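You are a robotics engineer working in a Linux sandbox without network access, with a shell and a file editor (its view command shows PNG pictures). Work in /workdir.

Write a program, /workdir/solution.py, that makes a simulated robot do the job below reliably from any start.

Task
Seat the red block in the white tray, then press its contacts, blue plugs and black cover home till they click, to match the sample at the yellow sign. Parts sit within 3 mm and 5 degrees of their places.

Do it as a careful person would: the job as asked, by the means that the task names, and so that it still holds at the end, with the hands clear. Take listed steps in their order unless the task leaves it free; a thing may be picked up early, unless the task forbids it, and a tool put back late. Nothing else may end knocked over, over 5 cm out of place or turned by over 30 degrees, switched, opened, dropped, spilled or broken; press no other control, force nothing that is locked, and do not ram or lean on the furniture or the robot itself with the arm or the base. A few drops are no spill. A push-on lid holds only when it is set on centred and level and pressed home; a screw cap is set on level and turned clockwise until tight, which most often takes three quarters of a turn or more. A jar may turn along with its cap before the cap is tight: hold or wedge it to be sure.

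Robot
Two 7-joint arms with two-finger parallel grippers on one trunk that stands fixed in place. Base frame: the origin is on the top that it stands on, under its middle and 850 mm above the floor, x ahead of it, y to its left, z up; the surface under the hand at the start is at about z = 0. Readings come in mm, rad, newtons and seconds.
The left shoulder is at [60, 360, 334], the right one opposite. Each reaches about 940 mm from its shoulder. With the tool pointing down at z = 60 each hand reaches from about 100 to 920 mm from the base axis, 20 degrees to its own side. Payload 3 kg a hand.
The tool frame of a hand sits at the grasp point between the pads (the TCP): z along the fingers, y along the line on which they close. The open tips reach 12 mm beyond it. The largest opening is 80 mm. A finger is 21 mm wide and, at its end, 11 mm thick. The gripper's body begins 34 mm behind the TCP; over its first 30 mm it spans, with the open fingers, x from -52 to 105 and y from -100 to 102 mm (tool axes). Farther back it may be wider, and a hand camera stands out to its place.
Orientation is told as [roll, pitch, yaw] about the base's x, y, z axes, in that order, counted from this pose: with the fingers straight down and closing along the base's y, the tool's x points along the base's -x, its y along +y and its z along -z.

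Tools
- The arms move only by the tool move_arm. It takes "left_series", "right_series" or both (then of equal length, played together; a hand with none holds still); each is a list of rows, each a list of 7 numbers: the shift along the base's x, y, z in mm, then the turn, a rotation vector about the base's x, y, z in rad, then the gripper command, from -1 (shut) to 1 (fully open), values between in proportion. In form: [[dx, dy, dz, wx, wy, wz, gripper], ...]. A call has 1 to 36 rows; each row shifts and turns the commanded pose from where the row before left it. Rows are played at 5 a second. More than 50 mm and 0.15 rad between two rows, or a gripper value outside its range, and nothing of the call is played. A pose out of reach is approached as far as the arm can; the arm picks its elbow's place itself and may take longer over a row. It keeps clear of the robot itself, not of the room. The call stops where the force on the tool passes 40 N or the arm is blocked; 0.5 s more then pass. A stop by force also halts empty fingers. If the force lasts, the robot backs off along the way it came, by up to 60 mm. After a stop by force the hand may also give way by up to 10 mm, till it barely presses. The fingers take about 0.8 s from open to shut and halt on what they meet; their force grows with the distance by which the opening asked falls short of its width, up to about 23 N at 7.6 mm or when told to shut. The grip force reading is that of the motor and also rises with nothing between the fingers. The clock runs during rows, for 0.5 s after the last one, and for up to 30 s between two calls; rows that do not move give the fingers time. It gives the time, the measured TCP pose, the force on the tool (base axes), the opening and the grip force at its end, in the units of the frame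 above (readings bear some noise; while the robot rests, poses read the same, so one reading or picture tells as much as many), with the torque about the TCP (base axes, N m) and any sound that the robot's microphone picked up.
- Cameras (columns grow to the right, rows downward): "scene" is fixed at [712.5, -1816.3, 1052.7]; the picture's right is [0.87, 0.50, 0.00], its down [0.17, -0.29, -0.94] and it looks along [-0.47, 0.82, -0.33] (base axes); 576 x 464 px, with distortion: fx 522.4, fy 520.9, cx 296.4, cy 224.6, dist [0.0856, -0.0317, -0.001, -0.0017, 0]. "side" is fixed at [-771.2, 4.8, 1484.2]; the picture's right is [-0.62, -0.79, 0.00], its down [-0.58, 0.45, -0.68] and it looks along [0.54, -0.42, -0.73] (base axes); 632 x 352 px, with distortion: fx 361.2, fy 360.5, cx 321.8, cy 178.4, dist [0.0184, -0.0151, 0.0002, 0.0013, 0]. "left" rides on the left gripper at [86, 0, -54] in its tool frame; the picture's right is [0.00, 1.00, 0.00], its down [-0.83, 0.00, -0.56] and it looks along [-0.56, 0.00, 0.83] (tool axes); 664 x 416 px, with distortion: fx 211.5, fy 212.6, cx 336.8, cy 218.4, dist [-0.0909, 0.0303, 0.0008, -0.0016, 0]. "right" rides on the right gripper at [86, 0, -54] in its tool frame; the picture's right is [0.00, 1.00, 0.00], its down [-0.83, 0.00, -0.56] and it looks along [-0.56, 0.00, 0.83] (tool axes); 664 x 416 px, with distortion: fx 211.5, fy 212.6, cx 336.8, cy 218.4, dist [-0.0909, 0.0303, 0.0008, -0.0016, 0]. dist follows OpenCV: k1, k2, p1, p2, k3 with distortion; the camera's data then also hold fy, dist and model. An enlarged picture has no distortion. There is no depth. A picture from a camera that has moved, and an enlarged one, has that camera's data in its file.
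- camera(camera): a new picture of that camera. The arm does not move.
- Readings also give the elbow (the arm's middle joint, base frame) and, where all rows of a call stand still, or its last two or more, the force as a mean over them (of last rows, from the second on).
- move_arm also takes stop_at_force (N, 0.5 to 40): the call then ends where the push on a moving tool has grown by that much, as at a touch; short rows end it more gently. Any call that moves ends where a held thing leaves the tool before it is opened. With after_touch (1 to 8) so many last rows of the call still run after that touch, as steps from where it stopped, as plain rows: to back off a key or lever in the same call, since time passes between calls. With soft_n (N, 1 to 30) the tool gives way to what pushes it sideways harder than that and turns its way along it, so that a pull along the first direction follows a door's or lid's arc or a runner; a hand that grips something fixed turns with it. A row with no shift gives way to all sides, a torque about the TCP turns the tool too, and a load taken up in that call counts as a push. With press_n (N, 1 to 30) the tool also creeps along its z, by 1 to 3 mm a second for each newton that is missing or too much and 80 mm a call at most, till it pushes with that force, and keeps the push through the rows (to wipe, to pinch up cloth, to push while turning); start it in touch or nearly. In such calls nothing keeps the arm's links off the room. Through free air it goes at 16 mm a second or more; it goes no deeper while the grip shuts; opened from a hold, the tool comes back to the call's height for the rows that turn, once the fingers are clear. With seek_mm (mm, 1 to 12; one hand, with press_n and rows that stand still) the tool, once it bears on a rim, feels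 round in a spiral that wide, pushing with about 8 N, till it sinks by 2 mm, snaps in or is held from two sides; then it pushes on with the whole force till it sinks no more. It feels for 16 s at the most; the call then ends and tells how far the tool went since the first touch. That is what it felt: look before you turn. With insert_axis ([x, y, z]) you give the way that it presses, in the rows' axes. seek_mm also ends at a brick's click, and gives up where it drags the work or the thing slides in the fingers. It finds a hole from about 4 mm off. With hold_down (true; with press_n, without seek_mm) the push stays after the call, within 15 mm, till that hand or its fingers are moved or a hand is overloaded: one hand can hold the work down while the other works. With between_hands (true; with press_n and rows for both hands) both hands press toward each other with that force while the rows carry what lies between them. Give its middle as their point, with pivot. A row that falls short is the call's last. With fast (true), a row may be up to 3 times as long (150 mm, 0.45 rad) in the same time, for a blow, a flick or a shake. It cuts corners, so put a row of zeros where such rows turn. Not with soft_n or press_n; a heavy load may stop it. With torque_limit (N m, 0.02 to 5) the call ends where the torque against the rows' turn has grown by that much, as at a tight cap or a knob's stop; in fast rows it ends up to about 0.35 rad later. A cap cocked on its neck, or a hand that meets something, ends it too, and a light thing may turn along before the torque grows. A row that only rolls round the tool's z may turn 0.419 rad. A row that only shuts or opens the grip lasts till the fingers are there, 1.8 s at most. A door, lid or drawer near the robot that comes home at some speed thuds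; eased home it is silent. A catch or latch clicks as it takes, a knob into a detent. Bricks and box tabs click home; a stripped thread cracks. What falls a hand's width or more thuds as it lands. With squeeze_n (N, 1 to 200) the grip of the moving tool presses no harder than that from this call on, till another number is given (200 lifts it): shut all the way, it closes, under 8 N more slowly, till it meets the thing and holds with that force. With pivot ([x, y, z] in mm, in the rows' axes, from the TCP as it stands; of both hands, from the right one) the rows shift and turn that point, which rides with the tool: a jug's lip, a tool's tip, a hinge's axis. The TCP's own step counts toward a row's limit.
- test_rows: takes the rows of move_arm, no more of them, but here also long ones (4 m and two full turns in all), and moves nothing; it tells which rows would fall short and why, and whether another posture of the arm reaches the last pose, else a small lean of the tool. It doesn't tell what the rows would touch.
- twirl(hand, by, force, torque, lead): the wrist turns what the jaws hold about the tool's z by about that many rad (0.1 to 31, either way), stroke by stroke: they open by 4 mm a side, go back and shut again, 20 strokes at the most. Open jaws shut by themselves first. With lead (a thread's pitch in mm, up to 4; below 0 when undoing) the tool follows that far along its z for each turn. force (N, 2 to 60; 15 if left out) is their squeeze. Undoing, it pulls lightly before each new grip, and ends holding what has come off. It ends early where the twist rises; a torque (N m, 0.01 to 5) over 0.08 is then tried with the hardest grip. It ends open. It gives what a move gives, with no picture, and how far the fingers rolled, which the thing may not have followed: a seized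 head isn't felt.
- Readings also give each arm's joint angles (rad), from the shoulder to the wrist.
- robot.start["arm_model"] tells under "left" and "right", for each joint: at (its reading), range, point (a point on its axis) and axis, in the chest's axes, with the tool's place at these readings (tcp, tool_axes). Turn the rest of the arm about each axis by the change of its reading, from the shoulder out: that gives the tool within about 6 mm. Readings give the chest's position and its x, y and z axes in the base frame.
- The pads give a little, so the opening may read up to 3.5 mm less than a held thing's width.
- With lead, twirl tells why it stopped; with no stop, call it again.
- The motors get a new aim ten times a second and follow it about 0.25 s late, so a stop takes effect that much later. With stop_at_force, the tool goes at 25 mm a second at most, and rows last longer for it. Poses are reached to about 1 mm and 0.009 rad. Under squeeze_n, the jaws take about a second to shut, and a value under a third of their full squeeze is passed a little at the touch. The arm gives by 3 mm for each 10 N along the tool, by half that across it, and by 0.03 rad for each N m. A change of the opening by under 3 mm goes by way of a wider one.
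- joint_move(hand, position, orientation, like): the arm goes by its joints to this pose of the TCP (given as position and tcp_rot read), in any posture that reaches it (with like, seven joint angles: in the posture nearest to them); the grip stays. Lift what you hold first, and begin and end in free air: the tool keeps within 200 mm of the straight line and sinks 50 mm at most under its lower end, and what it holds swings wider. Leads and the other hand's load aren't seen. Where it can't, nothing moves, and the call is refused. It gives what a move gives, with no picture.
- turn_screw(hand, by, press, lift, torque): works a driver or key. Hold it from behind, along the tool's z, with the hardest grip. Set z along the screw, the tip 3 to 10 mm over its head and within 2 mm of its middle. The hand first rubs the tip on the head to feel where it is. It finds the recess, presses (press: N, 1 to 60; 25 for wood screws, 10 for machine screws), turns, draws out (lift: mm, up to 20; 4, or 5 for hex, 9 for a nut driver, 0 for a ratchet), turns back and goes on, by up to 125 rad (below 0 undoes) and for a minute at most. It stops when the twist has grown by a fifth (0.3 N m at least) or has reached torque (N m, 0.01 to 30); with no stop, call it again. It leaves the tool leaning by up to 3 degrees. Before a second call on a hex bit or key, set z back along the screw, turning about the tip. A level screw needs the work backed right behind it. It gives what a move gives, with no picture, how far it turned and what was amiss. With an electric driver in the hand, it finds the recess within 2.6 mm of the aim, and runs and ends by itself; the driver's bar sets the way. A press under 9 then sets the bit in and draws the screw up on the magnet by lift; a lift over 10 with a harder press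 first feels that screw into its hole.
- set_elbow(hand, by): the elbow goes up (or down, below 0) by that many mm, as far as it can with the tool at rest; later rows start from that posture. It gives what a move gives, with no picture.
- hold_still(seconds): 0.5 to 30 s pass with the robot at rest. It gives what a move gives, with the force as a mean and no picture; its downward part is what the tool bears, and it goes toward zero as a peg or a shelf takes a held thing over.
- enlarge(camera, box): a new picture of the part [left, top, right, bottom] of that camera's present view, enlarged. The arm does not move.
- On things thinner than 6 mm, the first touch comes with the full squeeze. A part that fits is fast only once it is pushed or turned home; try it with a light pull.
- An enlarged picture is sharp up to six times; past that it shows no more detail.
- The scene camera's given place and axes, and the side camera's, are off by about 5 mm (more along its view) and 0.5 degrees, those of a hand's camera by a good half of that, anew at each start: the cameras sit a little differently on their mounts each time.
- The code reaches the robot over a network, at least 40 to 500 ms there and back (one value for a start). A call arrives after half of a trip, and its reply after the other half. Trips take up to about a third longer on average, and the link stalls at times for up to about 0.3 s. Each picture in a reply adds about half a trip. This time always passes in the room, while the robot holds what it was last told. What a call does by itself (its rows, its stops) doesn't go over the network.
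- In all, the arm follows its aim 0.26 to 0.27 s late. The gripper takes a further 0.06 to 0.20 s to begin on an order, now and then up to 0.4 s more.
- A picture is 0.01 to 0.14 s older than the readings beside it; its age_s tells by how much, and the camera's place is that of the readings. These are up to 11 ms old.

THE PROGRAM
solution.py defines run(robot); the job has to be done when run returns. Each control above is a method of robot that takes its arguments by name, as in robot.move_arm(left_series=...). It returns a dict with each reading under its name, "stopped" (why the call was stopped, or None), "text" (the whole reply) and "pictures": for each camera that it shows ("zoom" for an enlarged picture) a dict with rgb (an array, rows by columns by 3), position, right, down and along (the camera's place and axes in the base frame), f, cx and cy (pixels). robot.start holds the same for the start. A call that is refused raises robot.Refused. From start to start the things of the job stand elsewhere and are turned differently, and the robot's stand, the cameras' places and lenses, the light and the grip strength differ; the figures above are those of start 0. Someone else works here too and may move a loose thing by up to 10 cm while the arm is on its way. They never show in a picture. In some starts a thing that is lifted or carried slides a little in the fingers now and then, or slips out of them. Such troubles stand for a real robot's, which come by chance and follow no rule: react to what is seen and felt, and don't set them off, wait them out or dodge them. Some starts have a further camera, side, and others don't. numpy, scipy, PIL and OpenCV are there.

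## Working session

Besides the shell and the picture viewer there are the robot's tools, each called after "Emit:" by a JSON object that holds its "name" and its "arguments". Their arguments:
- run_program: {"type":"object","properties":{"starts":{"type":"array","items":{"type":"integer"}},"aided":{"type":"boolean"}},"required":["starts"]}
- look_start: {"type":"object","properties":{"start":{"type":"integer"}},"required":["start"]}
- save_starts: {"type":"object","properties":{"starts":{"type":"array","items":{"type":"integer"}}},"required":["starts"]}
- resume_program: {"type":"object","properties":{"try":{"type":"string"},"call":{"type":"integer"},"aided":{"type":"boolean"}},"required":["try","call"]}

Start 0 reads:
clock: 0.0
left_position: [539.8, 233.1, 334.9]
left_tcp_rot: [0.0, 0.0, 0.0]
left_contact_force: [0.0, 0.5, -0.2]
left_ft_torque: [0.03, 0.02, -0.03]
left_width: 80.0
left_grip_force: 0.0
left_joint angles: [0.145, -0.154, 0.11, 2.238, 0.019, 1.058, 0.244]
left_elbow: [88.7, 346.5, 659.0]
right_position: [614.5, -263.8, 333.2]
right_tcp_rot: [0.0, 0.0, 0.0]
right_contact_force: [-0.3, -0.4, -0.3]
right_ft_torque: [0.02, 0.0, 0.03]
right_width: 79.9
right_grip_force: 0.0
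right_joint angles: [0.084, 0.045, 0.089, 2.011, -0.005, 1.086, 0.175]
right_elbow: [157.2, -346.5, 647.4]
chest position: [0.2, 0.0, 334.1]
chest axes: [[1.0, 0.0, 0.0], [0.0, 1.0, 0.0], [0.0, 0.0, 1.0]]
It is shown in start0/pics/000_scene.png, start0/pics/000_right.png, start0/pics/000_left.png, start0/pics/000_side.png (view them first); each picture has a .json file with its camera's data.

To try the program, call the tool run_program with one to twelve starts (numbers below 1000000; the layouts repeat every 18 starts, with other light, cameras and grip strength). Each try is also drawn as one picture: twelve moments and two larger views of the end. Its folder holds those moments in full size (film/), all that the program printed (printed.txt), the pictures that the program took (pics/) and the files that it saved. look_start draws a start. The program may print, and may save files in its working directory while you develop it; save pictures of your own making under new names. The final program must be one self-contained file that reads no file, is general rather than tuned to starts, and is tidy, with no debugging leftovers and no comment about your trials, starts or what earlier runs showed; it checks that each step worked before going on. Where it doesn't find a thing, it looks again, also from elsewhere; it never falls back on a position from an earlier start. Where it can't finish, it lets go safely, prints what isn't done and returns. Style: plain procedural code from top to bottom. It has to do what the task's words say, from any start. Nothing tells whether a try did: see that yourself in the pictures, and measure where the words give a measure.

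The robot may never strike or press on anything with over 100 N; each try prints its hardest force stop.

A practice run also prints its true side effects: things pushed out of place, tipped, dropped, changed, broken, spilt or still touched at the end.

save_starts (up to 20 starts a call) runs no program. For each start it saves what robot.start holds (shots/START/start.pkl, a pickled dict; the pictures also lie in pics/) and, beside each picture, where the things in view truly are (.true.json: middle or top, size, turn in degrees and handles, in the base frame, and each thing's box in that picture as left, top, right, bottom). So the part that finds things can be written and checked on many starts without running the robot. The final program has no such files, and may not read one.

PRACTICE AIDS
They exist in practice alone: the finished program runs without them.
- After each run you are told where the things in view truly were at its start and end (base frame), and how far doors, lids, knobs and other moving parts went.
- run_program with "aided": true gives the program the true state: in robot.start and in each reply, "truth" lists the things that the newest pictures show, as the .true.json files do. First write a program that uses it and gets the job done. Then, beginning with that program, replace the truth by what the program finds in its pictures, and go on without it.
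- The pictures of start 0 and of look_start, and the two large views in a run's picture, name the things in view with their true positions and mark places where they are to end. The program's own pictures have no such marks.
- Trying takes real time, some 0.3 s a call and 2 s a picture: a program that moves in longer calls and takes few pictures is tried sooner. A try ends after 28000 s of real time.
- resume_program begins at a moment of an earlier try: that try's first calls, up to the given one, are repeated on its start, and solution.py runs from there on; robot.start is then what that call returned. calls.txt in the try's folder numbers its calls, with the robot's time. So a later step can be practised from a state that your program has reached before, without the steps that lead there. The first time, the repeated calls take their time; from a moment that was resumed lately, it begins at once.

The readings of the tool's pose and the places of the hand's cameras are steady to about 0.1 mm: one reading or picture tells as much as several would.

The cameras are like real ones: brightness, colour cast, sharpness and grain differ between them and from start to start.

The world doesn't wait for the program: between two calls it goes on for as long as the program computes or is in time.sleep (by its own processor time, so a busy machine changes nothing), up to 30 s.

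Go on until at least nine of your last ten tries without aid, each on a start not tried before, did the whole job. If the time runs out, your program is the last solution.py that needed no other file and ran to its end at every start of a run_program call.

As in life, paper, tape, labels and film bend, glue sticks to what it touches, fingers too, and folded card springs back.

```bash
cd /workdir; ls -laR . | head -50; for f in start0/pics/*.json; do echo $f; cat $f; echo; done; nproc; free -g; python3 -c "import cv2, scipy, numpy; print(cv2.__version__, scipy.__version__, numpy.__version__)"
```

```text
.:
total 16
drwxr-xr-x  4 agent agent 4096 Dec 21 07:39 .
drwxr-xr-x 22 root  root  4096 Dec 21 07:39 ..
drwxr-xr-x  2 agent agent 4096 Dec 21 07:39 pics
drwxr-xr-x  3 agent agent 4096 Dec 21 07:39 start0

./pics:
total 8
drwxr-xr-x 2 agent agent 4096 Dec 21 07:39 .
drwxr-xr-x 4 agent agent 4096 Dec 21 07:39 ..

./start0:
total 12
drwxr-xr-x 3 agent agent 4096 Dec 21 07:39 .
drwxr-xr-x 4 agent agent 4096 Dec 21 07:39 ..
drwxr-xr-x 2 agent agent 4096 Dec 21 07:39 pics

./start0/pics:
total 1408
drwxr-xr-x 2 agent agent   4096 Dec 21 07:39 .
drwxr-xr-x 3 agent agent   4096 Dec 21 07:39 ..
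-rw-r--r-- 1 agent agent    261 Jan  1  1970 000_left.json
-rw-r--r-- 1 agent agent 358501 Jan  1  1970 000_left.png
-rw-r--r-- 1 agent agent    270 Jan  1  1970 000_right.json
-rw-r--r-- 1 agent agent 370700 Jan  1  1970 000_right.png
-rw-r--r-- 1 agent agent    273 Jan  1  1970 000_scene.json
-rw-r--r-- 1 agent agent 360514 Jan  1  1970 000_scene.png
-rw-r--r-- 1 agent agent    274 Jan  1  1970 000_side.json
-rw-r--r-- 1 agent agent 316516 Jan  1  1970 000_side.png
start0/pics/000_left.json
{"position": [454.2, 233.0, 390.2], "right": [0.0, 1.0, -0.0], "down": [0.8264, 0.0, 0.563], "along": [0.563, -0.0001, -0.8264], "f": 211.5, "cx": 336.8, "cy": 218.4, "fy": 212.6, "dist": [-0.0909, 0.0303, 0.0008, -0.0016, 0], "model": "radial", "age_s": 0.049}
start0/pics/000_right.json
{"position": [528.5, -264.2, 386.6], "right": [0.0002, 1.0, 0.0002], "down": [0.8264, -0.0002, 0.5632], "along": [0.5632, -0.0, -0.8264], "f": 211.5, "cx": 336.8, "cy": 218.4, "fy": 212.6, "dist": [-0.0909, 0.0303, 0.0008, -0.0016, 0], "model": "radial", "age_s": 0.032}
start0/pics/000_scene.json
{"position": [712.5, -1816.3, 1052.7], "right": [0.8676, 0.4972, 0.0], "down": [0.1651, -0.288, -0.9433], "along": [-0.469, 0.8184, -0.332], "f": 522.4, "cx": 296.4, "cy": 224.6, "fy": 520.9, "dist": [0.0856, -0.0317, -0.001, -0.0017, 0], "model": "radial", "age_s": 0.076}
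start0/pics/000_side.json
{"position": [-771.2, 4.8, 1484.2], "right": [-0.6152, -0.7884, 0.0], "down": [-0.5762, 0.4496, -0.6826], "along": [0.5382, -0.4199, -0.7308], "f": 361.2, "cx": 321.8, "cy": 178.4, "fy": 360.5, "dist": [0.0184, -0.0151, 0.0002, 0.0013, 0], "model": "radial", "age_s": 0.059}
2
               total        used        free      shared  buff/cache   available
Mem:               3           0           3           0           0           3
Swap:              0           0           0
4.12.0 1.16.1 2.3.5
```

View /workdir/start0/pics/000_scene.png

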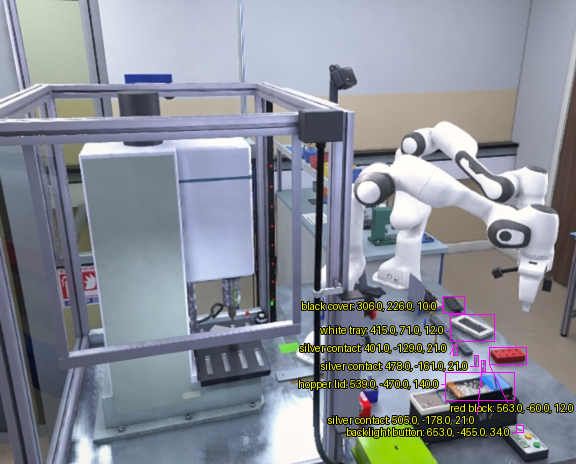

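View /workdir/start0/pics/000_right.png

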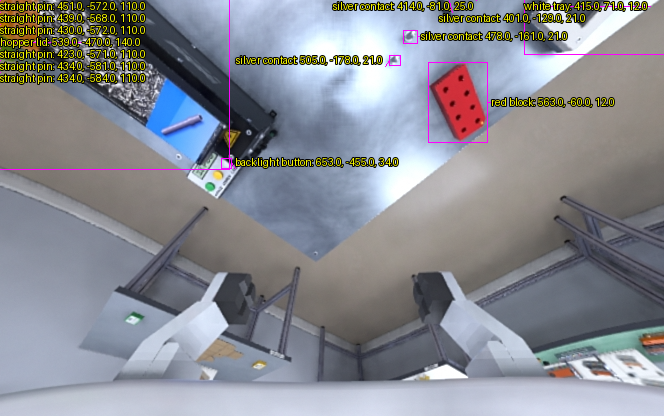

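View /workdir/start0/pics/000_left.png

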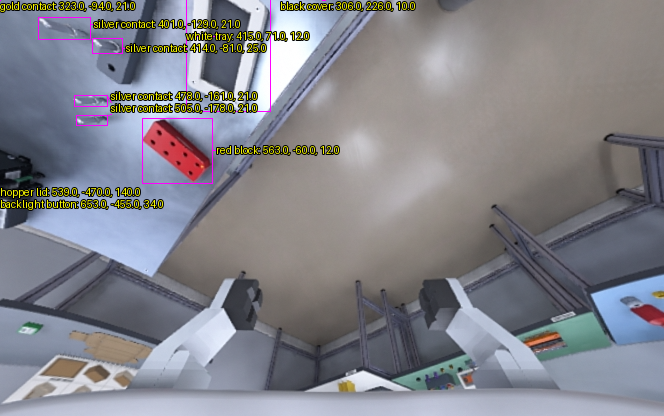

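View /workdir/start0/pics/000_side.png

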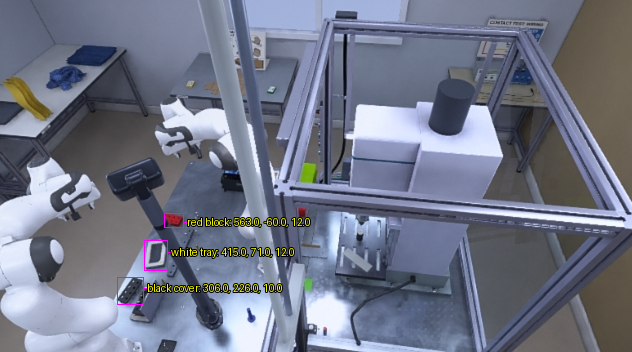

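Emit:
{"name": "save_starts", "arguments": {"starts": [0,1,2,3,4,5,6,7,8,9,10,11,12,13,14,15,16,17]}}

```text
shots/0: start.pkl, pics/000_scene.true.json, pics/000_right.true.json, pics/000_left.true.json, pics/000_side.true.json
shots/1: start.pkl, pics/000_scene.true.json, pics/000_right.true.json, pics/000_left.true.json, pics/000_side.true.json
shots/2: start.pkl, pics/000_scene.true.json, pics/000_right.true.json, pics/000_left.true.json, pics/000_side.true.json
shots/3: start.pkl, pics/000_scene.true.json, pics/000_right.true.json, pics/000_left.true.json, pics/000_side.true.json
shots/4: start.pkl, pics/000_scene.true.json, pics/000_right.true.json, pics/000_left.true.json, pics/000_side.true.json
shots/5: start.pkl, pics/000_scene.true.json, pics/000_right.true.json, pics/000_left.true.json, pics/000_side.true.json
shots/6: start.pkl, pics/000_scene.true.json, pics/000_right.true.json, pics/000_left.true.json, pics/000_side.true.json
shots/7: start.pkl, pics/000_scene.true.json, pics/000_right.true.json, pics/000_left.true.json, pics/000_side.true.json
shots/8: start.pkl, pics/000_scene.true.json, pics/000_right.true.json, pics/000_left.true.json, pics/000_side.true.json
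shots/9: start.pkl, pics/000_scene.true.json, pics/000_right.true.json, pics/000_left.true.json, pics/000_side.true.json
shots/10: start.pkl, pics/000_scene.true.json, pics/000_right.true.json, pics/000_left.true.json, pics/000_side.true.json
shots/11: start.pkl, pics/000_scene.true.json, pics/000_right.true.json, pics/000_left.true.json, pics/000_side.true.json
shots/12: start.pkl, pics/000_scene.true.json, pics/000_right.true.json, pics/000_left.true.json, pics/000_side.true.json
shots/13: start.pkl, pics/000_scene.true.json, pics/000_right.true.json, pics/000_left.true.json, pics/000_side.true.json
shots/14: start.pkl, pics/000_scene.true.json, pics/000_right.true.json, pics/000_left.true.json, pics/000_side.true.json
shots/15: start.pkl, pics/000_scene.true.json, pics/000_right.true.json, pics/000_left.true.json, pics/000_side.true.json
shots/16: start.pkl, pics/000_scene.true.json, pics/000_right.true.json, pics/000_left.true.json, pics/000_side.true.json
shots/17: start.pkl, pics/000_scene.true.json, pics/000_right.true.json, pics/000_left.true.json, pics/000_side.true.json
```

```bash
cd /workdir; ls shots/0 shots/0/pics; cat shots/0/pics/000_left.true.json; echo; python3 -c "
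import pickle
s=pickle.load(open('shots/0/start.pkl','rb'))
for k,v in s.items():
    if k=='pictures':
        for c,p in v.items(): print(c,{a:(b if a!='rgb' else b.shape) for a,b in p.items()})
    else: print(k,':',v)
"
```

```text
shots/0:
pics
start.pkl

shots/0/pics:
000_left.json
000_left.png
000_left.true.json
000_right.json
000_right.png
000_right.true.json
000_scene.json
000_scene.png
000_scene.true.json
000_side.json
000_side.png
000_side.true.json
{"time_s": 0.0, "things": [{"name": "white tray", "centre": [415.0, 71.0, 12.0], "size": [140.0, 84.0, 24.0], "yaw": -27.0, "tilt": 0, "foot_top_z": [0.0, 24.0], "box": [186, -43, 270, 111]}, {"name": "red block", "centre": [563.0, -60.0, 12.0], "size": [104.0, 50.0, 24.0], "yaw": -141.0, "tilt": 0, "foot_top_z": [0.0, 24.0], "box": [142, 118, 212, 183]}, {"name": "silver contact", "centre": [505.0, -178.0, 21.0], "size": [12.0, 12.0, 42.0], "yaw": 174.0, "tilt": 0, "foot_top_z": [0.0, 42.0], "box": [76, 115, 107, 125]}, {"name": "gold contact", "centre": [323.0, -94.0, 21.0], "size": [12.0, 12.0, 42.0], "yaw": 111.0, "tilt": 0, "foot_top_z": [0.0, 42.0], "box": [-56, -151, 49, -71]}, {"name": "silver contact", "centre": [414.0, -81.0, 25.0], "size": [12.0, 12.0, 42.0], "yaw": 135.0, "tilt": 0, "foot_top_z": [4.0, 46.0], "box": [92, 38, 122, 53]}, {"name": "silver contact", "centre": [478.0, -161.0, 21.0], "size": [12.0, 12.0, 42.0], "yaw": 143.0, "tilt": 0, "foot_top_z": [0.0, 42.0], "box": [74, 95, 107, 106]}, {"name": "silver contact", "centre": [401.0, -129.0, 21.0], "size": [12.0, 12.0, 42.0], "yaw": 100.0, "tilt": 0, "foot_top_z": [0.0, 42.0], "box": [38, 17, 90, 39]}, {"name": "black cover", "centre": [306.0, 226.0, 10.0], "size": [111.0, 50.0, 20.0], "yaw": -55.0, "tilt": 0, "foot_top_z": [0.0, 20.0], "box":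 [280, -79, 371, -7]}, {"name": "hopper lid", "centre": [539.0, -470.0, 140.0], "handles": [[599.0, -409.0, 140.0]], "moves": "turns", "axis": [0.71, -0.71, 0.0], "pivot": [478.0, -531.0, 140.0], "now": -0.0, "shut_open": [0.0, 112.0], "box": [-392, 158, -254, 218]}, {"name": "backlight button", "centre": [653.0, -455.0, 34.0], "handles": [[653.0, -455.0, 38.0]], "moves": "slides", "axis": [0.0, 0.0, -1.0], "now": -0.0, "shut_open": [0.0, 4.0], "box": [-26, 197, -6, 205]}, {"name": "straight pin", "centre": [451.0, -572.0, 110.0], "size": [12.0, 2.0, 2.0], "yaw": 21.0, "tilt": 0, "foot_top_z": [109.0, 111.0]}, {"name": "straight pin", "centre": [439.0, -568.0, 110.0], "size": [12.0, 2.0, 2.0], "yaw": 63.0, "tilt": 0, "foot_top_z": [109.0, 111.0]}, {"name": "straight pin", "centre": [430.0, -572.0, 110.0], "size": [12.0, 2.0, 2.0], "yaw": 72.0, "tilt": 0, "foot_top_z": [109.0, 111.0]}, {"name": "straight pin", "centre": [423.0, -571.0, 110.0], "size": [12.0, 2.0, 2.0], "yaw": 73.0, "tilt": 0, "foot_top_z": [109.0, 111.0]}, {"name": "straight pin", "centre": [434.0, -581.0, 110.0], "size": [12.0, 2.0, 2.0], "yaw": -177.0, "tilt": 0, "foot_top_z": [109.0, 111.0]}, {"name": "straight pin", "centre": [434.0, -584.0, 110.0], "size": [12.0, 2.0, 2.0], "yaw": -180.0, "tilt": 0, "foot_top_z": [109.0, 111.0]}]}
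stopped : None
text : clock: 0.0
left_position: [539.8, 233.1, 334.9]
left_tcp_rot: [0.0, 0.0, 0.0]
left_contact_force: [0.0, 0.5, -0.2]
left_ft_torque: [0.03, 0.02, -0.03]
left_width: 80.0
left_grip_force: 0.0
left_joint angles: [0.145, -0.154, 0.11, 2.238, 0.019, 1.058, 0.244]
left_elbow: [88.7, 346.5, 659.0]
right_position: [614.5, -263.8, 333.2]
right_tcp_rot: [0.0, 0.0, 0.0]
right_contact_force: [-0.3, -0.4, -0.3]
right_ft_torque: [0.02, 0.0, 0.03]
right_width: 79.9
right_grip_force: 0.0
right_joint angles: [0.084, 0.045, 0.089, 2.011, -0.005, 1.086, 0.175]
right_elbow: [157.2, -346.5, 647.4]
chest position: [0.2, 0.0, 334.1]
chest axes: [[1.0, 0.0, 0.0], [0.0, 1.0, 0.0], [0.0, 0.0, 1.0]]
clock : 0.0
left_position : [539.8, 233.1, 334.9]
left_tcp_rot : [0.0, 0.0, 0.0]
left_contact_force : [0.0, 0.5, -0.2]
left_ft_torque : [0.03, 0.02, -0.03]
left_width : 80.0
left_grip_force : 0.0
left_joint angles : [0.145, -0.154, 0.11, 2.238, 0.019, 1.058, 0.244]
left_elbow : [88.7, 346.5, 659.0]
right_position : [614.5, -263.8, 333.2]
right_tcp_rot : [0.0, 0.0, 0.0]
right_contact_force : [-0.3, -0.4, -0.3]
right_ft_torque : [0.02, 0.0, 0.03]
right_width : 79.9
right_grip_force : 0.0
right_joint angles : [0.084, 0.045, 0.089, 2.011, -0.005, 1.086, 0.175]
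right_elbow : [157.2, -346.5, 647.4]
chest position : [0.2, 0.0, 334.1]
chest axes : [[1.0, 0.0, 0.0], [0.0, 1.0, 0.0], [0.0, 0.0, 1.0]]
scene {'position': array([  712.5, -1816.3,  1052.7]), 'right': array([0.8676, 0.4972, 0.    ]), 'down': array([ 0.1651, -0.288 , -0.9433]), 'along': array([-0.469 ,  0.8184, -0.332 ]), 'f': 522.4, 'cx': 296.4, 'cy': 224.6, 'fy': 520.9, 'dist': array([ 0.0856, -0.0317, -0.001 , -0.0017,  0.    ]), 'model': 'radial', 'age_s': 0.076, 'rgb': (464, 576, 3)}
right {'position': array([ 528.5, -264.2,  386.6]), 'right': array([2.e-04, 1.e+00, 2.e-04]), 'down': array([ 8.264e-01, -2.000e-04,  5.632e-01]), 'along': array([ 0.5632, -0.    , -0.8264]), 'f': 211.5, 'cx': 336.8, 'cy': 218.4, 'fy': 212.6, 'dist': array([-0.0909,  0.0303,  0.0008, -0.0016,  0.    ]), 'model': 'radial', 'age_s': 0.032, 'rgb': (416, 664, 3)}
left {'position': array([454.2, 233. , 390.2]), 'right': array([ 0.,  1., -0.]), 'down': array([0.8264, 0.    , 0.563 ]), 'along': array([ 5.630e-01, -1.000e-04, -8.264e-01]), 'f': 211.5, 'cx': 336.8, 'cy': 218.4, 'fy': 212.6, 'dist': array([-0.0909,  0.0303,  0.0008, -0.0016,  0.    ]), 'model': 'radial', 'age_s': 0.049, 'rgb': (416, 664, 3)}
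side {'position': array([-771.2,    4.8, 1484.2]), 'right': array([-0.6152, -0.7884,  0.    ]), 'down': array([-0.5762,  0.4496, -0.6826]), 'along': array([ 0.5382, -0.4199, -0.7308]), 'f': 361.2, 'cx': 321.8, 'cy': 178.4, 'fy': 360.5, 'dist': array([ 0.0184, -0.0151,  0.0002,  0.0013,  0.    ]), 'model': 'radial', 'age_s': 0.059, 'rgb': (352, 632, 3)}
arm_model : {'left': {'at': [0.14521, -0.15429, 0.10926, 2.23751, 0.0192, 1.05749, 0.24365], 'range': [[-2.86234, 2.86234], [-1.72788, 1.72788], [-2.86234, 2.86234], [0.10472, 3.03687], [-2.86234, 2.86234], [-0.57596, 3.12414], [-3.64774, 2.07694]], 'point': [[60.0, 360.0, 0.0], [60.0, 360.0, 0.0], [12.0, 367.0, 312.3], [90.8, 346.4, 324.9], [454.4, 254.4, 208.2], [454.4, 254.4, 208.2], [539.8, 233.1, 101.2]], 'axis': [[0.0, 0.0, -1.0], [0.1446, 0.9895, 0.0], [0.152, -0.0222, -0.9881], [0.2504, 0.968, 0.0168], [-0.8454, 0.2102, 0.4911], [0.2413, 0.9705, 0.0], [0.0, 0.0, 1.0]], 'slides': [False, False, False, False, False, False, False], 'tcp': [539.8, 233.1, 1.2], 'tool_axes': [[-1.0, -0.0001, 0.0], [-0.0001, 1.0, 0.0], [0.0, 0.0, -1.0]]}, 'right': {'at': [0.08412, 0.04538, 0.08901, 2.01044, -0.00454, 1.08612, 0.17506], 'range': [[-2.86234, 2.86234], [-1.72788, 1.72788], [-2.86234, 2.86234], [0.10472, 3.03687], [-2.86234, 2.86234], [-0.57596, 3.12414], [-3.64774, 2.07694]], 'point': [[60.0, -360.0, 0.0], [60.0, -360.0, 0.0], [74.3, -358.8, 315.7], [155.4, -344.6, 312.0], [527.9, -279.1, 206.1], [527.9, -279.1, 206.1], [614.6, -263.7, 99.1]], 'axis': [[0.0, 0.0, 1.0], [-0.0841, 0.9965, 0.0], [0.0451, 0.0038, 0.999], [-0.1722, 0.9851, 0.004], [0.8713, 0.1542, -0.4659], [-0.1743, 0.9847, 0.0], [0.0, 0.0, -1.0]], 'slides': [False, False, False, False, False, False, False], 'tcp': [614.6, -263.7, -0.9], 'tool_axes': [[-1.0, -0.0001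, 0.0], [-0.0001, 1.0, 0.0], [0.0, 0.0, -1.0]]}}
```

```bash
cd /workdir; cat > summ.py <<'E'
import json,glob,pickle
for s in range(18):
    seen={}
    for f in sorted(glob.glob(f'shots/{s}/pics/*.true.json')):
        for t in json.load(open(f))['things']:
            seen[(t['name'],tuple(t['centre']))]=t
    st=pickle.load(open(f'shots/{s}/start.pkl','rb'))
    print('==',s,st['left_position'],st['right_position'],list(st['pictures']))
    for k,t in sorted(seen.items()):
        if 'straight pin' in k[0]: continue
        print('  ',t['name'],t['centre'],t.get('size'),t.get('yaw'),t.get('tilt'),t.get('foot_top_z'), {a:b for a,b in t.items() if a not in('name','centre','size','yaw','tilt','foot_top_z','box','handles','moves','axis','pivot','now','shut_open')} or '')
E
python3 summ.py
```

```text
== 0 [539.8, 233.1, 334.9] [614.5, -263.8, 333.2] ['scene', 'right', 'left', 'side']
   backlight button [653.0, -455.0, 34.0] None None None None 
   black cover [306.0, 226.0, 10.0] [111.0, 50.0, 20.0] -55.0 0 [0.0, 20.0] 
   gold contact [323.0, -94.0, 21.0] [12.0, 12.0, 42.0] 111.0 0 [0.0, 42.0] 
   hopper lid [539.0, -470.0, 140.0] None None None None 
   red block [563.0, -60.0, 12.0] [104.0, 50.0, 24.0] -141.0 0 [0.0, 24.0] 
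   silver contact [401.0, -129.0, 21.0] [12.0, 12.0, 42.0] 100.0 0 [0.0, 42.0] 
   silver contact [414.0, -81.0, 25.0] [12.0, 12.0, 42.0] 135.0 0 [4.0, 46.0] 
   silver contact [478.0, -161.0, 21.0] [12.0, 12.0, 42.0] 143.0 0 [0.0, 42.0] 
   silver contact [505.0, -178.0, 21.0] [12.0, 12.0, 42.0] 174.0 0 [0.0, 42.0] 
   white tray [415.0, 71.0, 12.0] [140.0, 84.0, 24.0] -27.0 0 [0.0, 24.0] 
== 1 [560.1, 150.6, 298.0] [483.8, -282.8, 305.7] ['scene', 'right', 'left', 'side']
   backlight button [653.0, -455.0, 34.0] None None None None 
   black cover [332.0, 140.0, 10.0] [111.0, 50.0, 20.0] -135.0 0 [0.0, 20.0] 
   blue plug [264.0, 0.0, 19.0] [12.0, 12.0, 38.0] -1.0 0 [0.0, 38.0] 
   contact rack [357.0, -25.0, 10.0] [256.0, 30.0, 20.0] 135.0 0 [0.0, 20.0] 
   gold contact [331.0, 66.0, 21.0] [12.0, 12.0, 42.0] -34.0 0 [0.0, 42.0] 
   gold contact [388.0, 56.0, 21.0] [12.0, 12.0, 42.0] -79.0 0 [0.0, 42.0] 
   hopper lid [539.0, -470.0, 140.0] None None None None 
   red block [571.0, -137.0, 12.0] [104.0, 50.0, 24.0] -131.0 0 [0.0, 24.0] 
   silver contact [283.0, -126.0, 21.0] [12.0, 12.0, 42.0] 35.0 0 [0.0, 42.0] 
   silver contact [310.0, -26.0, 21.0] [12.0, 12.0, 42.0] 38.0 0 [0.0, 42.0] 
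   silver contact [379.0, -122.0, 21.0] [12.0, 12.0, 42.0] 56.0 0 [0.0, 42.0] 
   silver contact [436.0, -154.0, 21.0] [12.0, 12.0, 42.0] -136.0 0 [0.0, 42.0] 
   white tray [491.0, -1.0, 12.0] [140.0, 84.0, 24.0] 114.0 0 [0.0, 24.0] 
== 2 [594.1, 240.1, 289.2] [589.5, -203.9, 257.2] ['scene', 'right', 'left', 'side']
   backlight button [653.0, -455.0, 34.0] None None None None 
   black cover [336.0, 127.0, 10.0] [111.0, 50.0, 20.0] -133.0 0 [0.0, 20.0] 
   blue plug [183.0, 77.0, 19.0] [12.0, 12.0, 38.0] -86.0 0 [0.0, 38.0] 
   blue plug [211.0, -24.0, 19.0] [12.0, 12.0, 38.0] -158.0 0 [0.0, 38.0] 
   contact rack [357.0, -25.0, 10.0] [256.0, 30.0, 20.0] 135.0 0 [0.0, 20.0] 
   gold contact [277.0, -85.0, 21.0] [12.0, 12.0, 42.0] 133.0 0 [0.0, 42.0] 
   gold contact [356.0, -89.0, 21.0] [12.0, 12.0, 42.0] 135.0 0 [0.0, 42.0] 
   hopper lid [539.0, -470.0, 140.0] None None None None 
   red block [592.0, -177.0, 12.0] [104.0, 50.0, 24.0] -95.0 0 [0.0, 24.0] 
   silver contact [364.0, 23.0, 21.0] [12.0, 12.0, 42.0] 28.0 0 [0.0, 42.0] 
   silver contact [407.0, -145.0, 21.0] [12.0, 12.0, 42.0] -12.0 0 [0.0, 42.0] 
   silver contact [447.0, -168.0, 21.0] [12.0, 12.0, 42.0] -50.0 0 [0.0, 42.0] 
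   silver contact [528.0, -90.0, 21.0] [12.0, 12.0, 42.0] -160.0 0 [0.0, 42.0] 
   white tray [450.0, 45.0, 12.0] [140.0, 84.0, 24.0] -54.0 0 [0.0, 24.0] 
== 3 [512.9, 257.4, 346.9] [634.9, -272.8, 248.7] ['scene', 'right', 'left', 'side']
   backlight button [653.0, -455.0, 34.0] None None None None 
   black cover [348.0, 129.0, 10.0] [111.0, 50.0, 20.0] -135.0 0 [0.0, 20.0] 
   blue plug [290.0, 56.0, 19.0] [12.0, 12.0, 38.0] -87.0 0 [0.0, 38.0] 
   blue plug [333.0, 198.0, 19.0] [12.0, 12.0, 38.0] 163.0 0 [0.0, 38.0] 
   contact rack [397.0, -72.0, 10.0] [256.0, 30.0, 20.0] 138.0 0 [0.0, 20.0] 
   gold contact [373.0, -80.0, 24.0] [12.0, 12.0, 42.0] -155.0 9 [2.0, 46.0] 
   gold contact [504.0, -35.0, 21.0] [12.0, 12.0, 42.0] -54.0 0 [0.0, 42.0] 
   hopper lid [539.0, -470.0, 140.0] None None None None 
   red block [569.0, -93.0, 12.0] [104.0, 50.0, 24.0] 81.0 0 [0.0, 24.0] 
   silver contact [222.0, -30.0, 21.0] [12.0, 12.0, 42.0] -116.0 0 [0.0, 42.0] 
   silver contact [371.0, -142.0, 21.0] [12.0, 12.0, 42.0] 174.0 0 [0.0, 42.0] 
   silver contact [407.0, -162.0, 21.0] [12.0, 12.0, 42.0] 88.0 0 [0.0, 42.0] 
   silver contact [454.0, -44.0, 21.0] [12.0, 12.0, 42.0] -135.0 0 [0.0, 42.0] 
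   white tray [448.0, 63.0, 12.0] [140.0, 84.0, 24.0] 141.0 0 [0.0, 24.0] 
== 4 [573.8, -4.4, 286.9] [339.1, -507.5, 337.3] ['scene', 'right', 'left', 'side']
   backlight button [140.0, -683.0, 34.0] None None None None 
   black cover [362.0, -63.0, 10.0] [111.0, 50.0, 20.0] 27.0 0 [0.0, 20.0] 
   blue plug [170.0, -12.0, 19.0] [12.0, 12.0, 38.0] -164.0 0 [0.0, 38.0] 
   blue plug [194.0, -92.0, 19.0] [12.0, 12.0, 38.0] 66.0 0 [0.0, 38.0] 
   gold contact [149.0, -70.0, 21.0] [12.0, 12.0, 42.0] 9.0 0 [0.0, 42.0] 
   gold contact [267.0, -115.0, 21.0] [12.0, 12.0, 42.0] 86.0 0 [0.0, 42.0] 
   red block [346.0, -447.0, 12.0] [104.0, 50.0, 24.0] 77.0 0 [0.0, 24.0] 
   silver contact [176.0, -261.0, 21.0] [12.0, 12.0, 42.0] 126.0 0 [0.0, 42.0] 
   silver contact [183.0, -163.0, 6.0] [12.0, 12.0, 42.0] -94.0 95 [-5.0, 16.0] 
   silver contact [250.0, -343.0, 21.0] [12.0, 12.0, 42.0] -62.0 0 [0.0, 42.0] 
   silver contact [394.0, -351.0, 21.0] [12.0, 12.0, 42.0] -26.0 0 [0.0, 42.0] 
   white tray [350.0, -232.0, 12.0] [140.0, 84.0, 24.0] 167.0 0 [0.0, 24.0] 
== 5 [538.7, 268.1, 305.2] [467.8, -240.3, 251.9] ['scene', 'right', 'left', 'side']
   backlight button [653.0, -455.0, 34.0] None None None None 
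   black cover [343.0, 138.0, 10.0] [111.0, 50.0, 20.0] -124.0 0 [0.0, 20.0] 
   blue plug [177.0, -5.0, 19.0] [12.0, 12.0, 38.0] 88.0 0 [0.0, 38.0] 
   blue plug [254.0, -81.0, 19.0] [12.0, 12.0, 38.0] -124.0 0 [0.0, 38.0] 
   contact rack [357.0, -25.0, 10.0] [256.0, 30.0, 20.0] 135.0 0 [0.0, 20.0] 
   gold contact [357.0, 56.0, 21.0] [12.0, 12.0, 42.0] -123.0 0 [0.0, 42.0] 
   gold contact [392.0, 32.0, 21.0] [12.0, 12.0, 42.0] -87.0 0 [0.0, 42.0] 
   hopper lid [539.0, -470.0, 140.0] None None None None 
   red block [574.0, -87.0, 12.0] [104.0, 50.0, 24.0] 4.0 0 [0.0, 24.0] 
   silver contact [300.0, -79.0, 21.0] [12.0, 12.0, 42.0] 57.0 0 [0.0, 42.0] 
   silver contact [358.0, -185.0, 21.0] [12.0, 12.0, 42.0] 128.0 0 [0.0, 42.0] 
   silver contact [377.0, -134.0, 21.0] [12.0, 12.0, 42.0] -173.0 0 [0.0, 42.0] 
   silver contact [438.0, -13.0, 21.0] [12.0, 12.0, 42.0] -102.0 0 [0.0, 42.0] 
   white tray [465.0, 61.0, 12.0] [140.0, 84.0, 24.0] 132.0 0 [0.0, 24.0] 
== 6 [553.8, 204.0, 334.8] [565.2, -308.7, 252.4] ['scene', 'right', 'left', 'side']
   backlight button [653.0, -455.0, 34.0] None None None None 
   bent pin [419.0, -556.0, 110.0] [12.0, 5.0, 2.0] 45.0 0 [109.0, 111.0] 
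   black cover [338.0, 121.0, 10.0] [111.0, 50.0, 20.0] -125.0 0 [0.0, 20.0] 
   gold contact [334.0, -85.0, 21.0] [12.0, 12.0, 42.0] 11.0 0 [0.0, 42.0] 
   hopper lid [539.0, -470.0, 140.0] None None None None 
   red block [558.0, -118.0, 12.0] [104.0, 50.0, 24.0] -121.0 0 [0.0, 24.0] 
   silver contact [244.0, -97.0, 21.0] [12.0, 12.0, 42.0] 31.0 0 [0.0, 42.0] 
   silver contact [356.0, -174.0, 21.0] [12.0, 12.0, 42.0] 145.0 0 [0.0, 42.0] 
   silver contact [432.0, -179.0, 21.0] [12.0, 12.0, 42.0] -151.0 0 [0.0, 42.0] 
   silver contact [516.0, -56.0, 21.0] [12.0, 12.0, 42.0] -82.0 0 [0.0, 42.0] 
   white tray [434.0, 26.0, 12.0] [140.0, 84.0, 24.0] 134.0 0 [0.0, 24.0] 
== 7 [655.1, 148.6, 259.8] [450.3, -251.0, 278.1] ['scene', 'right', 'left', 'side']
   backlight button [688.0, -490.0, 34.0] None None None None 
   black cover [355.0, 130.0, 10.0] [111.0, 50.0, 20.0] 75.0 0 [0.0, 20.0] 
   blue plug [232.0, 10.0, 19.0] [12.0, 12.0, 38.0] 96.0 0 [0.0, 38.0] 
   blue plug [378.0, 50.0, 19.0] [12.0, 12.0, 38.0] -143.0 0 [0.0, 38.0] 
   contact rack [392.0, -60.0, 10.0] [256.0, 30.0, 20.0] 135.0 0 [0.0, 20.0] 
   gold contact [328.0, -57.0, 21.0] [12.0, 12.0, 42.0] 160.0 0 [0.0, 42.0] 
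   gold contact [441.0, -60.0, 21.0] [12.0, 12.0, 42.0] -73.0 0 [0.0, 42.0] 
   hopper lid [574.0, -505.0, 140.0] None None None None 
   red block [635.0, -147.0, 12.0] [104.0, 50.0, 24.0] 13.0 0 [0.0, 24.0] 
   silver contact [284.0, -91.0, 21.0] [12.0, 12.0, 42.0] -110.0 0 [0.0, 42.0] 
   silver contact [406.0, -139.0, 21.0] [12.0, 12.0, 42.0] 75.0 0 [0.0, 42.0] 
   silver contact [459.0, -191.0, 21.0] [12.0, 12.0, 42.0] -90.0 0 [0.0, 42.0] 
   silver contact [483.0, -95.0, 21.0] [12.0, 12.0, 42.0] 18.0 0 [0.0, 42.0] 
   white tray [524.0, -23.0, 12.0] [140.0, 84.0, 24.0] 122.0 0 [0.0, 24.0] 
== 8 [616.8, 266.0, 249.7] [504.9, -275.8, 308.1] ['scene', 'right', 'left', 'side']
   backlight button [688.0, -420.0, 34.0] None None None None 
   black cover [350.0, 222.0, 10.0] [111.0, 50.0, 20.0] 123.0 0 [0.0, 20.0] 
   blue plug [324.0, -16.0, 19.0] [12.0, 12.0, 38.0] -74.0 0 [0.0, 38.0] 
   blue plug [386.0, 120.0, 19.0] [12.0, 12.0, 38.0] -151.0 0 [0.0, 38.0] 
   contact rack [392.0, 11.0, 10.0] [256.0, 30.0, 20.0] 135.0 0 [0.0, 20.0] 
   gold contact [330.0, -106.0, 21.0] [12.0, 12.0, 42.0] 122.0 0 [0.0, 42.0] 
   gold contact [355.0, 100.0, 21.0] [12.0, 12.0, 42.0] -110.0 0 [0.0, 42.0] 
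   hopper lid [574.0, -434.0, 140.0] None None None None 
   red block [594.0, -57.0, 12.0] [104.0, 50.0, 24.0] -81.0 0 [0.0, 24.0] 
   silver contact [449.0, 22.0, 21.0] [12.0, 12.0, 42.0] 10.0 0 [0.0, 42.0] 
   silver contact [463.0, -120.0, 21.0] [12.0, 12.0, 42.0] -15.0 0 [0.0, 42.0] 
   silver contact [539.0, -159.0, 21.0] [12.0, 12.0, 42.0] 14.0 0 [0.0, 42.0] 
   silver contact [548.0, -118.0, 21.0] [12.0, 12.0, 42.0] -48.0 0 [0.0, 42.0] 
   white tray [499.0, 71.0, 12.0] [140.0, 84.0, 24.0] 135.0 0 [0.0, 24.0] 
== 9 [638.0, 264.0, 260.8] [611.3, -305.7, 244.3] ['scene', 'right', 'left', 'side']
   backlight button [688.0, -420.0, 34.0] None None None None 
   bent pin [455.0, -521.0, 110.0] [12.0, 5.0, 2.0] 45.0 0 [109.0, 111.0] 
   black cover [383.0, 217.0, 10.0] [111.0, 50.0, 20.0] -46.0 0 [0.0, 20.0] 
   blue plug [257.0, 38.0, 19.0] [12.0, 12.0, 38.0] 78.0 0 [0.0, 38.0] 
   gold contact [382.0, -67.0, 21.0] [12.0, 12.0, 42.0] 33.0 0 [0.0, 42.0] 
   hopper lid [574.0, -434.0, 140.0] None None None None 
   red block [571.0, -37.0, 12.0] [104.0, 50.0, 24.0] -136.0 0 [0.0, 24.0] 
   silver contact [330.0, -94.0, 21.0] [12.0, 12.0, 42.0] 50.0 0 [0.0, 42.0] 
   silver contact [406.0, -93.0, 21.0] [12.0, 12.0, 42.0] 111.0 0 [0.0, 42.0] 
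   silver contact [408.0, -139.0, 21.0] [12.0, 12.0, 42.0] -84.0 0 [0.0, 42.0] 
   silver contact [452.0, -119.0, 21.0] [12.0, 12.0, 42.0] 159.0 0 [0.0, 42.0] 
   white tray [469.0, 75.0, 12.0] [140.0, 84.0, 24.0] 146.0 0 [0.0, 24.0] 
== 10 [607.3, 251.0, 276.6] [489.4, -222.9, 272.9] ['scene', 'right', 'left', 'side']
   backlight button [653.0, -455.0, 34.0] None None None None 
   black cover [363.0, 144.0, 10.0] [111.0, 50.0, 20.0] -126.0 0 [0.0, 20.0] 
   blue plug [213.0, 66.0, 19.0] [12.0, 12.0, 38.0] -165.0 0 [0.0, 38.0] 
   blue plug [407.0, 55.0, 19.0] [12.0, 12.0, 38.0] 84.0 0 [0.0, 38.0] 
   contact rack [357.0, -25.0, 10.0] [256.0, 30.0, 20.0] 135.0 0 [0.0, 20.0] 
   gold contact [346.0, -13.0, 25.0] [12.0, 12.0, 42.0] 135.0 0 [4.0, 46.0] 
   gold contact [435.0, 79.0, 21.0] [12.0, 12.0, 42.0] -137.0 0 [0.0, 42.0] 
   hopper lid [539.0, -470.0, 140.0] None None None None 
   red block [578.0, -119.0, 12.0] [104.0, 50.0, 24.0] 100.0 0 [0.0, 24.0] 
   silver contact [308.0, -50.0, 21.0] [12.0, 12.0, 42.0] 41.0 0 [0.0, 42.0] 
   silver contact [328.0, -112.0, 21.0] [12.0, 12.0, 42.0] 160.0 0 [0.0, 42.0] 
   silver contact [414.0, -81.0, 25.0] [12.0, 12.0, 42.0] 135.0 0 [4.0, 46.0] 
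   silver contact [425.0, -163.0, 21.0] [12.0, 12.0, 42.0] 67.0 0 [0.0, 42.0] 
   white tray [486.0, 23.0, 12.0] [140.0, 84.0, 24.0] -143.0 0 [0.0, 24.0] 
== 11 [559.0, 372.3, 245.4] [559.2, -128.7, 345.5] ['scene', 'right', 'left', 'side']
   black cover [345.0, 148.0, 10.0] [111.0, 50.0, 20.0] -136.0 0 [0.0, 20.0] 
   blue plug [299.0, 198.0, 19.0] [12.0, 12.0, 38.0] 34.0 0 [0.0, 38.0] 
   blue plug [339.0, 40.0, 19.0] [12.0, 12.0, 38.0] -127.0 0 [0.0, 38.0] 
   contact rack [357.0, -25.0, 10.0] [256.0, 30.0, 20.0] 135.0 0 [0.0, 20.0] 
   hopper lid [539.0, -470.0, 140.0] None None None None 
   red block [575.0, -137.0, 12.0] [104.0, 50.0, 24.0] -102.0 0 [0.0, 24.0] 
   silver contact [391.0, -59.0, 25.0] [12.0, 12.0, 42.0] 135.0 0 [4.0, 46.0] 
   silver contact [507.0, -75.0, 21.0] [12.0, 12.0, 42.0] -33.0 0 [0.0, 42.0] 
   silver contact [532.0, -5.0, 21.0] [12.0, 12.0, 42.0] -55.0 0 [0.0, 42.0] 
   white tray [432.0, 63.0, 12.0] [140.0, 84.0, 24.0] -64.0 0 [0.0, 24.0] 
== 12 [641.2, 200.7, 243.9] [564.5, -206.2, 304.7] ['scene', 'right', 'left', 'side']
   backlight button [653.0, -455.0, 34.0] None None None None 
   bent pin [419.0, -556.0, 110.0] [12.0, 5.0, 2.0] 45.0 0 [109.0, 111.0] 
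   black cover [337.0, 160.0, 10.0] [111.0, 50.0, 20.0] -166.0 0 [0.0, 20.0] 
   contact rack [357.0, -25.0, 10.0] [256.0, 30.0, 20.0] 135.0 0 [0.0, 20.0] 
   hopper lid [539.0, -470.0, 140.0] None None None None 
   red block [542.0, -104.0, 12.0] [104.0, 50.0, 24.0] -125.0 0 [0.0, 24.0] 
   silver contact [346.0, -102.0, 21.0] [12.0, 12.0, 42.0] -75.0 0 [0.0, 42.0] 
   silver contact [383.0, -191.0, 21.0] [12.0, 12.0, 42.0] 150.0 0 [0.0, 42.0] 
   silver contact [437.0, -36.0, 21.0] [12.0, 12.0, 42.0] 76.0 0 [0.0, 42.0] 
   silver contact [463.0, -64.0, 21.0] [12.0, 12.0, 42.0] -175.0 0 [0.0, 42.0] 
   white tray [467.0, 36.0, 12.0] [140.0, 84.0, 24.0] 139.0 0 [0.0, 24.0] 
== 13 [570.6, 250.4, 270.8] [557.4, -190.9, 273.3] ['scene', 'right', 'left', 'side']
   backlight button [653.0, -455.0, 34.0] None None None None 
   black cover [356.0, 139.0, 10.0] [111.0, 50.0, 20.0] -127.0 0 [0.0, 20.0] 
   blue plug [220.0, 20.0, 19.0] [12.0, 12.0, 38.0] 12.0 0 [0.0, 38.0] 
   blue plug [284.0, 210.0, 19.0] [12.0, 12.0, 38.0] 123.0 0 [0.0, 38.0] 
   contact rack [357.0, -25.0, 10.0] [256.0, 30.0, 20.0] 135.0 0 [0.0, 20.0] 
   gold contact [329.0, -53.0, 21.0] [12.0, 12.0, 42.0] 175.0 0 [0.0, 42.0] 
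   gold contact [401.0, -133.0, 21.0] [12.0, 12.0, 42.0] -14.0 0 [0.0, 42.0] 
   hopper lid [539.0, -470.0, 140.0] None None None None 
   red block [569.0, -141.0, 12.0] [104.0, 50.0, 24.0] 70.0 0 [0.0, 24.0] 
   silver contact [369.0, -65.0, 25.0] [12.0, 12.0, 42.0] -27.0 4 [3.0, 46.0] 
   silver contact [396.0, -10.0, 21.0] [12.0, 12.0, 42.0] 116.0 0 [0.0, 42.0] 
   silver contact [409.0, -48.0, 25.0] [12.0, 12.0, 42.0] -152.0 4 [3.0, 46.0] 
   silver contact [519.0, -75.0, 21.0] [12.0, 12.0, 42.0] -153.0 0 [0.0, 42.0] 
   white tray [451.0, 45.0, 12.0] [140.0, 84.0, 24.0] -38.0 0 [0.0, 24.0] 
== 14 [635.8, 216.5, 266.7] [648.9, -208.9, 348.7] ['scene', 'right', 'left', 'side']
   backlight button [653.0, -455.0, 34.0] None None None None 
   black cover [337.0, 136.0, 10.0] [111.0, 50.0, 20.0] -61.0 0 [0.0, 20.0] 
   blue plug [195.0, 62.0, 19.0] [12.0, 12.0, 38.0] -113.0 0 [0.0, 38.0] 
   blue plug [225.0, -9.0, 19.0] [12.0, 12.0, 38.0] 134.0 0 [0.0, 38.0] 
   contact rack [357.0, -25.0, 10.0] [256.0, 30.0, 20.0] 135.0 0 [0.0, 20.0] 
   gold contact [375.0, 26.0, 21.0] [12.0, 12.0, 42.0] -24.0 0 [0.0, 42.0] 
   gold contact [415.0, -9.0, 21.0] [12.0, 12.0, 42.0] -32.0 0 [0.0, 42.0] 
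   hopper lid [539.0, -470.0, 140.0] None None None None 
   red block [555.0, -94.0, 12.0] [104.0, 50.0, 24.0] -110.0 0 [0.0, 24.0] 
   silver contact [293.0, -60.0, 21.0] [12.0, 12.0, 42.0] 60.0 0 [0.0, 42.0] 
   silver contact [344.0, -70.0, 21.0] [12.0, 12.0, 42.0] -154.0 0 [0.0, 42.0] 
   silver contact [445.0, -52.0, 21.0] [12.0, 12.0, 42.0] -72.0 0 [0.0, 42.0] 
   white tray [464.0, 42.0, 12.0] [140.0, 84.0, 24.0] 137.0 0 [0.0, 24.0] 
== 15 [506.6, 317.6, 266.1] [538.5, -138.8, 267.4] ['scene', 'right', 'left', 'side']
   backlight button [653.0, -455.0, 34.0] None None None None 
   black cover [345.0, 172.0, 10.0] [111.0, 50.0, 20.0] -59.0 0 [0.0, 20.0] 
   blue plug [225.0, 68.0, 19.0] [12.0, 12.0, 38.0] 147.0 0 [0.0, 38.0] 
   blue plug [319.0, -58.0, 19.0] [12.0, 12.0, 38.0] -55.0 0 [0.0, 38.0] 
   contact rack [357.0, -25.0, 10.0] [256.0, 30.0, 20.0] 135.0 0 [0.0, 20.0] 
   gold contact [289.0, -31.0, 6.0] [12.0, 12.0, 42.0] 125.0 98 [-5.0, 17.0] 
   gold contact [483.0, -68.0, 21.0] [12.0, 12.0, 42.0] -89.0 0 [0.0, 42.0] 
   hopper lid [539.0, -470.0, 140.0] None None None None 
   red block [578.0, -87.0, 12.0] [104.0, 50.0, 24.0] -147.0 0 [0.0, 24.0] 
   silver contact [322.0, 98.0, 21.0] [12.0, 12.0, 42.0] -61.0 0 [0.0, 42.0] 
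   silver contact [391.0, -59.0, 25.0] [12.0, 12.0, 42.0] 135.0 0 [4.0, 46.0] 
   silver contact [461.0, -178.0, 21.0] [12.0, 12.0, 42.0] -90.0 0 [0.0, 42.0] 
   silver contact [545.0, -36.0, 21.0] [12.0, 12.0, 42.0] 41.0 0 [0.0, 42.0] 
   white tray [456.0, 52.0, 12.0] [140.0, 84.0, 24.0] 140.0 0 [0.0, 24.0] 
== 16 [592.8, 316.3, 248.3] [601.6, -183.1, 277.2] ['scene', 'right', 'left', 'side']
   backlight button [688.0, -420.0, 34.0] None None None None 
   bent pin [455.0, -521.0, 110.0] [12.0, 5.0, 2.0] 45.0 0 [109.0, 111.0] 
   black cover [341.0, 226.0, 10.0] [111.0, 50.0, 20.0] -49.0 0 [0.0, 20.0] 
   blue plug [414.0, 105.0, 19.0] [12.0, 12.0, 38.0] 21.0 0 [0.0, 38.0] 
   contact rack [392.0, 11.0, 10.0] [256.0, 30.0, 20.0] 135.0 0 [0.0, 20.0] 
   gold contact [461.0, 164.0, 21.0] [12.0, 12.0, 42.0] 15.0 0 [0.0, 42.0] 
   hopper lid [574.0, -434.0, 140.0] None None None None 
   red block [599.0, -35.0, 12.0] [104.0, 50.0, 24.0] -157.0 0 [0.0, 24.0] 
   silver contact [372.0, -28.0, 21.0] [12.0, 12.0, 42.0] -1.0 0 [0.0, 42.0] 
   silver contact [435.0, -89.0, 21.0] [12.0, 12.0, 42.0] 163.0 0 [0.0, 42.0] 
   silver contact [508.0, -125.0, 21.0] [12.0, 12.0, 42.0] 49.0 0 [0.0, 42.0] 
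   silver contact [525.0, -3.0, 21.0] [12.0, 12.0, 42.0] 51.0 0 [0.0, 42.0] 
   white tray [483.0, 66.0, 12.0] [140.0, 84.0, 24.0] 50.0 0 [0.0, 24.0] 
== 17 [600.1, 73.9, 273.2] [541.5, -386.6, 244.7] ['scene', 'right', 'left', 'side']
   backlight button [653.0, -526.0, 34.0] None None None None 
   bent pin [419.0, -627.0, 110.0] [12.0, 5.0, 2.0] 45.0 0 [109.0, 111.0] 
   black cover [378.0, 21.0, 10.0] [111.0, 50.0, 20.0] -146.0 0 [0.0, 20.0] 
   blue plug [198.0, 10.0, 19.0] [12.0, 12.0, 38.0] 18.0 0 [0.0, 38.0] 
   blue plug [275.0, 51.0, 19.0] [12.0, 12.0, 38.0] 22.0 0 [0.0, 38.0] 
   gold contact [385.0, -76.0, 21.0] [12.0, 12.0, 42.0] 132.0 0 [0.0, 42.0] 
   gold contact [386.0, -201.0, 21.0] [12.0, 12.0, 42.0] -110.0 0 [0.0, 42.0] 
   hopper lid [539.0, -540.0, 140.0] None None None None 
   red block [632.0, -219.0, 12.0] [104.0, 50.0, 24.0] -179.0 0 [0.0, 24.0] 
   silver contact [340.0, -159.0, 21.0] [12.0, 12.0, 42.0] -148.0 0 [0.0, 42.0] 
   silver contact [421.0, -112.0, 21.0] [12.0, 12.0, 42.0] 25.0 0 [0.0, 42.0] 
   silver contact [473.0, -159.0, 21.0] [12.0, 12.0, 42.0] 44.0 0 [0.0, 42.0] 
   silver contact [485.0, -210.0, 21.0] [12.0, 12.0, 42.0] -84.0 0 [0.0, 42.0] 
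   white tray [477.0, -71.0, 12.0] [140.0, 84.0, 24.0] 135.0 0 [0.0, 24.0] 
```

```bash
cd /workdir; cat > util.py <<'E'
import cv2, numpy as np, sys
def montage(files,out,cols=2,scale=1.0,labels=True):
    ims=[cv2.imread(f) if isinstance(f,str) else f for f in files]
    ims=[cv2.resize(i,None,fx=scale,fy=scale,interpolation=cv2.INTER_CUBIC if scale>1 else cv2.INTER_AREA) for i in ims]
    h=max(i.shape[0] for i in ims); w=max(i.shape[1] for i in ims)
    rows=(len(ims)+cols-1)//cols
    M=np.zeros((rows*h,cols*w,3),np.uint8)
    for k,i in enumerate(ims):
        r,c=divmod(k,cols); M[r*h:r*h+i.shape[0],c*w:c*w+i.shape[1]]=i
        if labels and isinstance(files[k],str):
            cv2.putText(M,'/'.join(files[k].split('/')[-3:]).replace('pics/',''),(c*w+3,r*h+12),0,0.4,(0,255,255),1)
    cv2.imwrite(out,M)
if __name__=='__main__':
    montage(sys.argv[4:],sys.argv[1],int(sys.argv[2]),float(sys.argv[3]))
E
python3 util.py /tmp/m.png 3 1 shots/{1,2,3,4,7,10,11,13,15}/pics/000_scene.png
```

```text
(no output)
```

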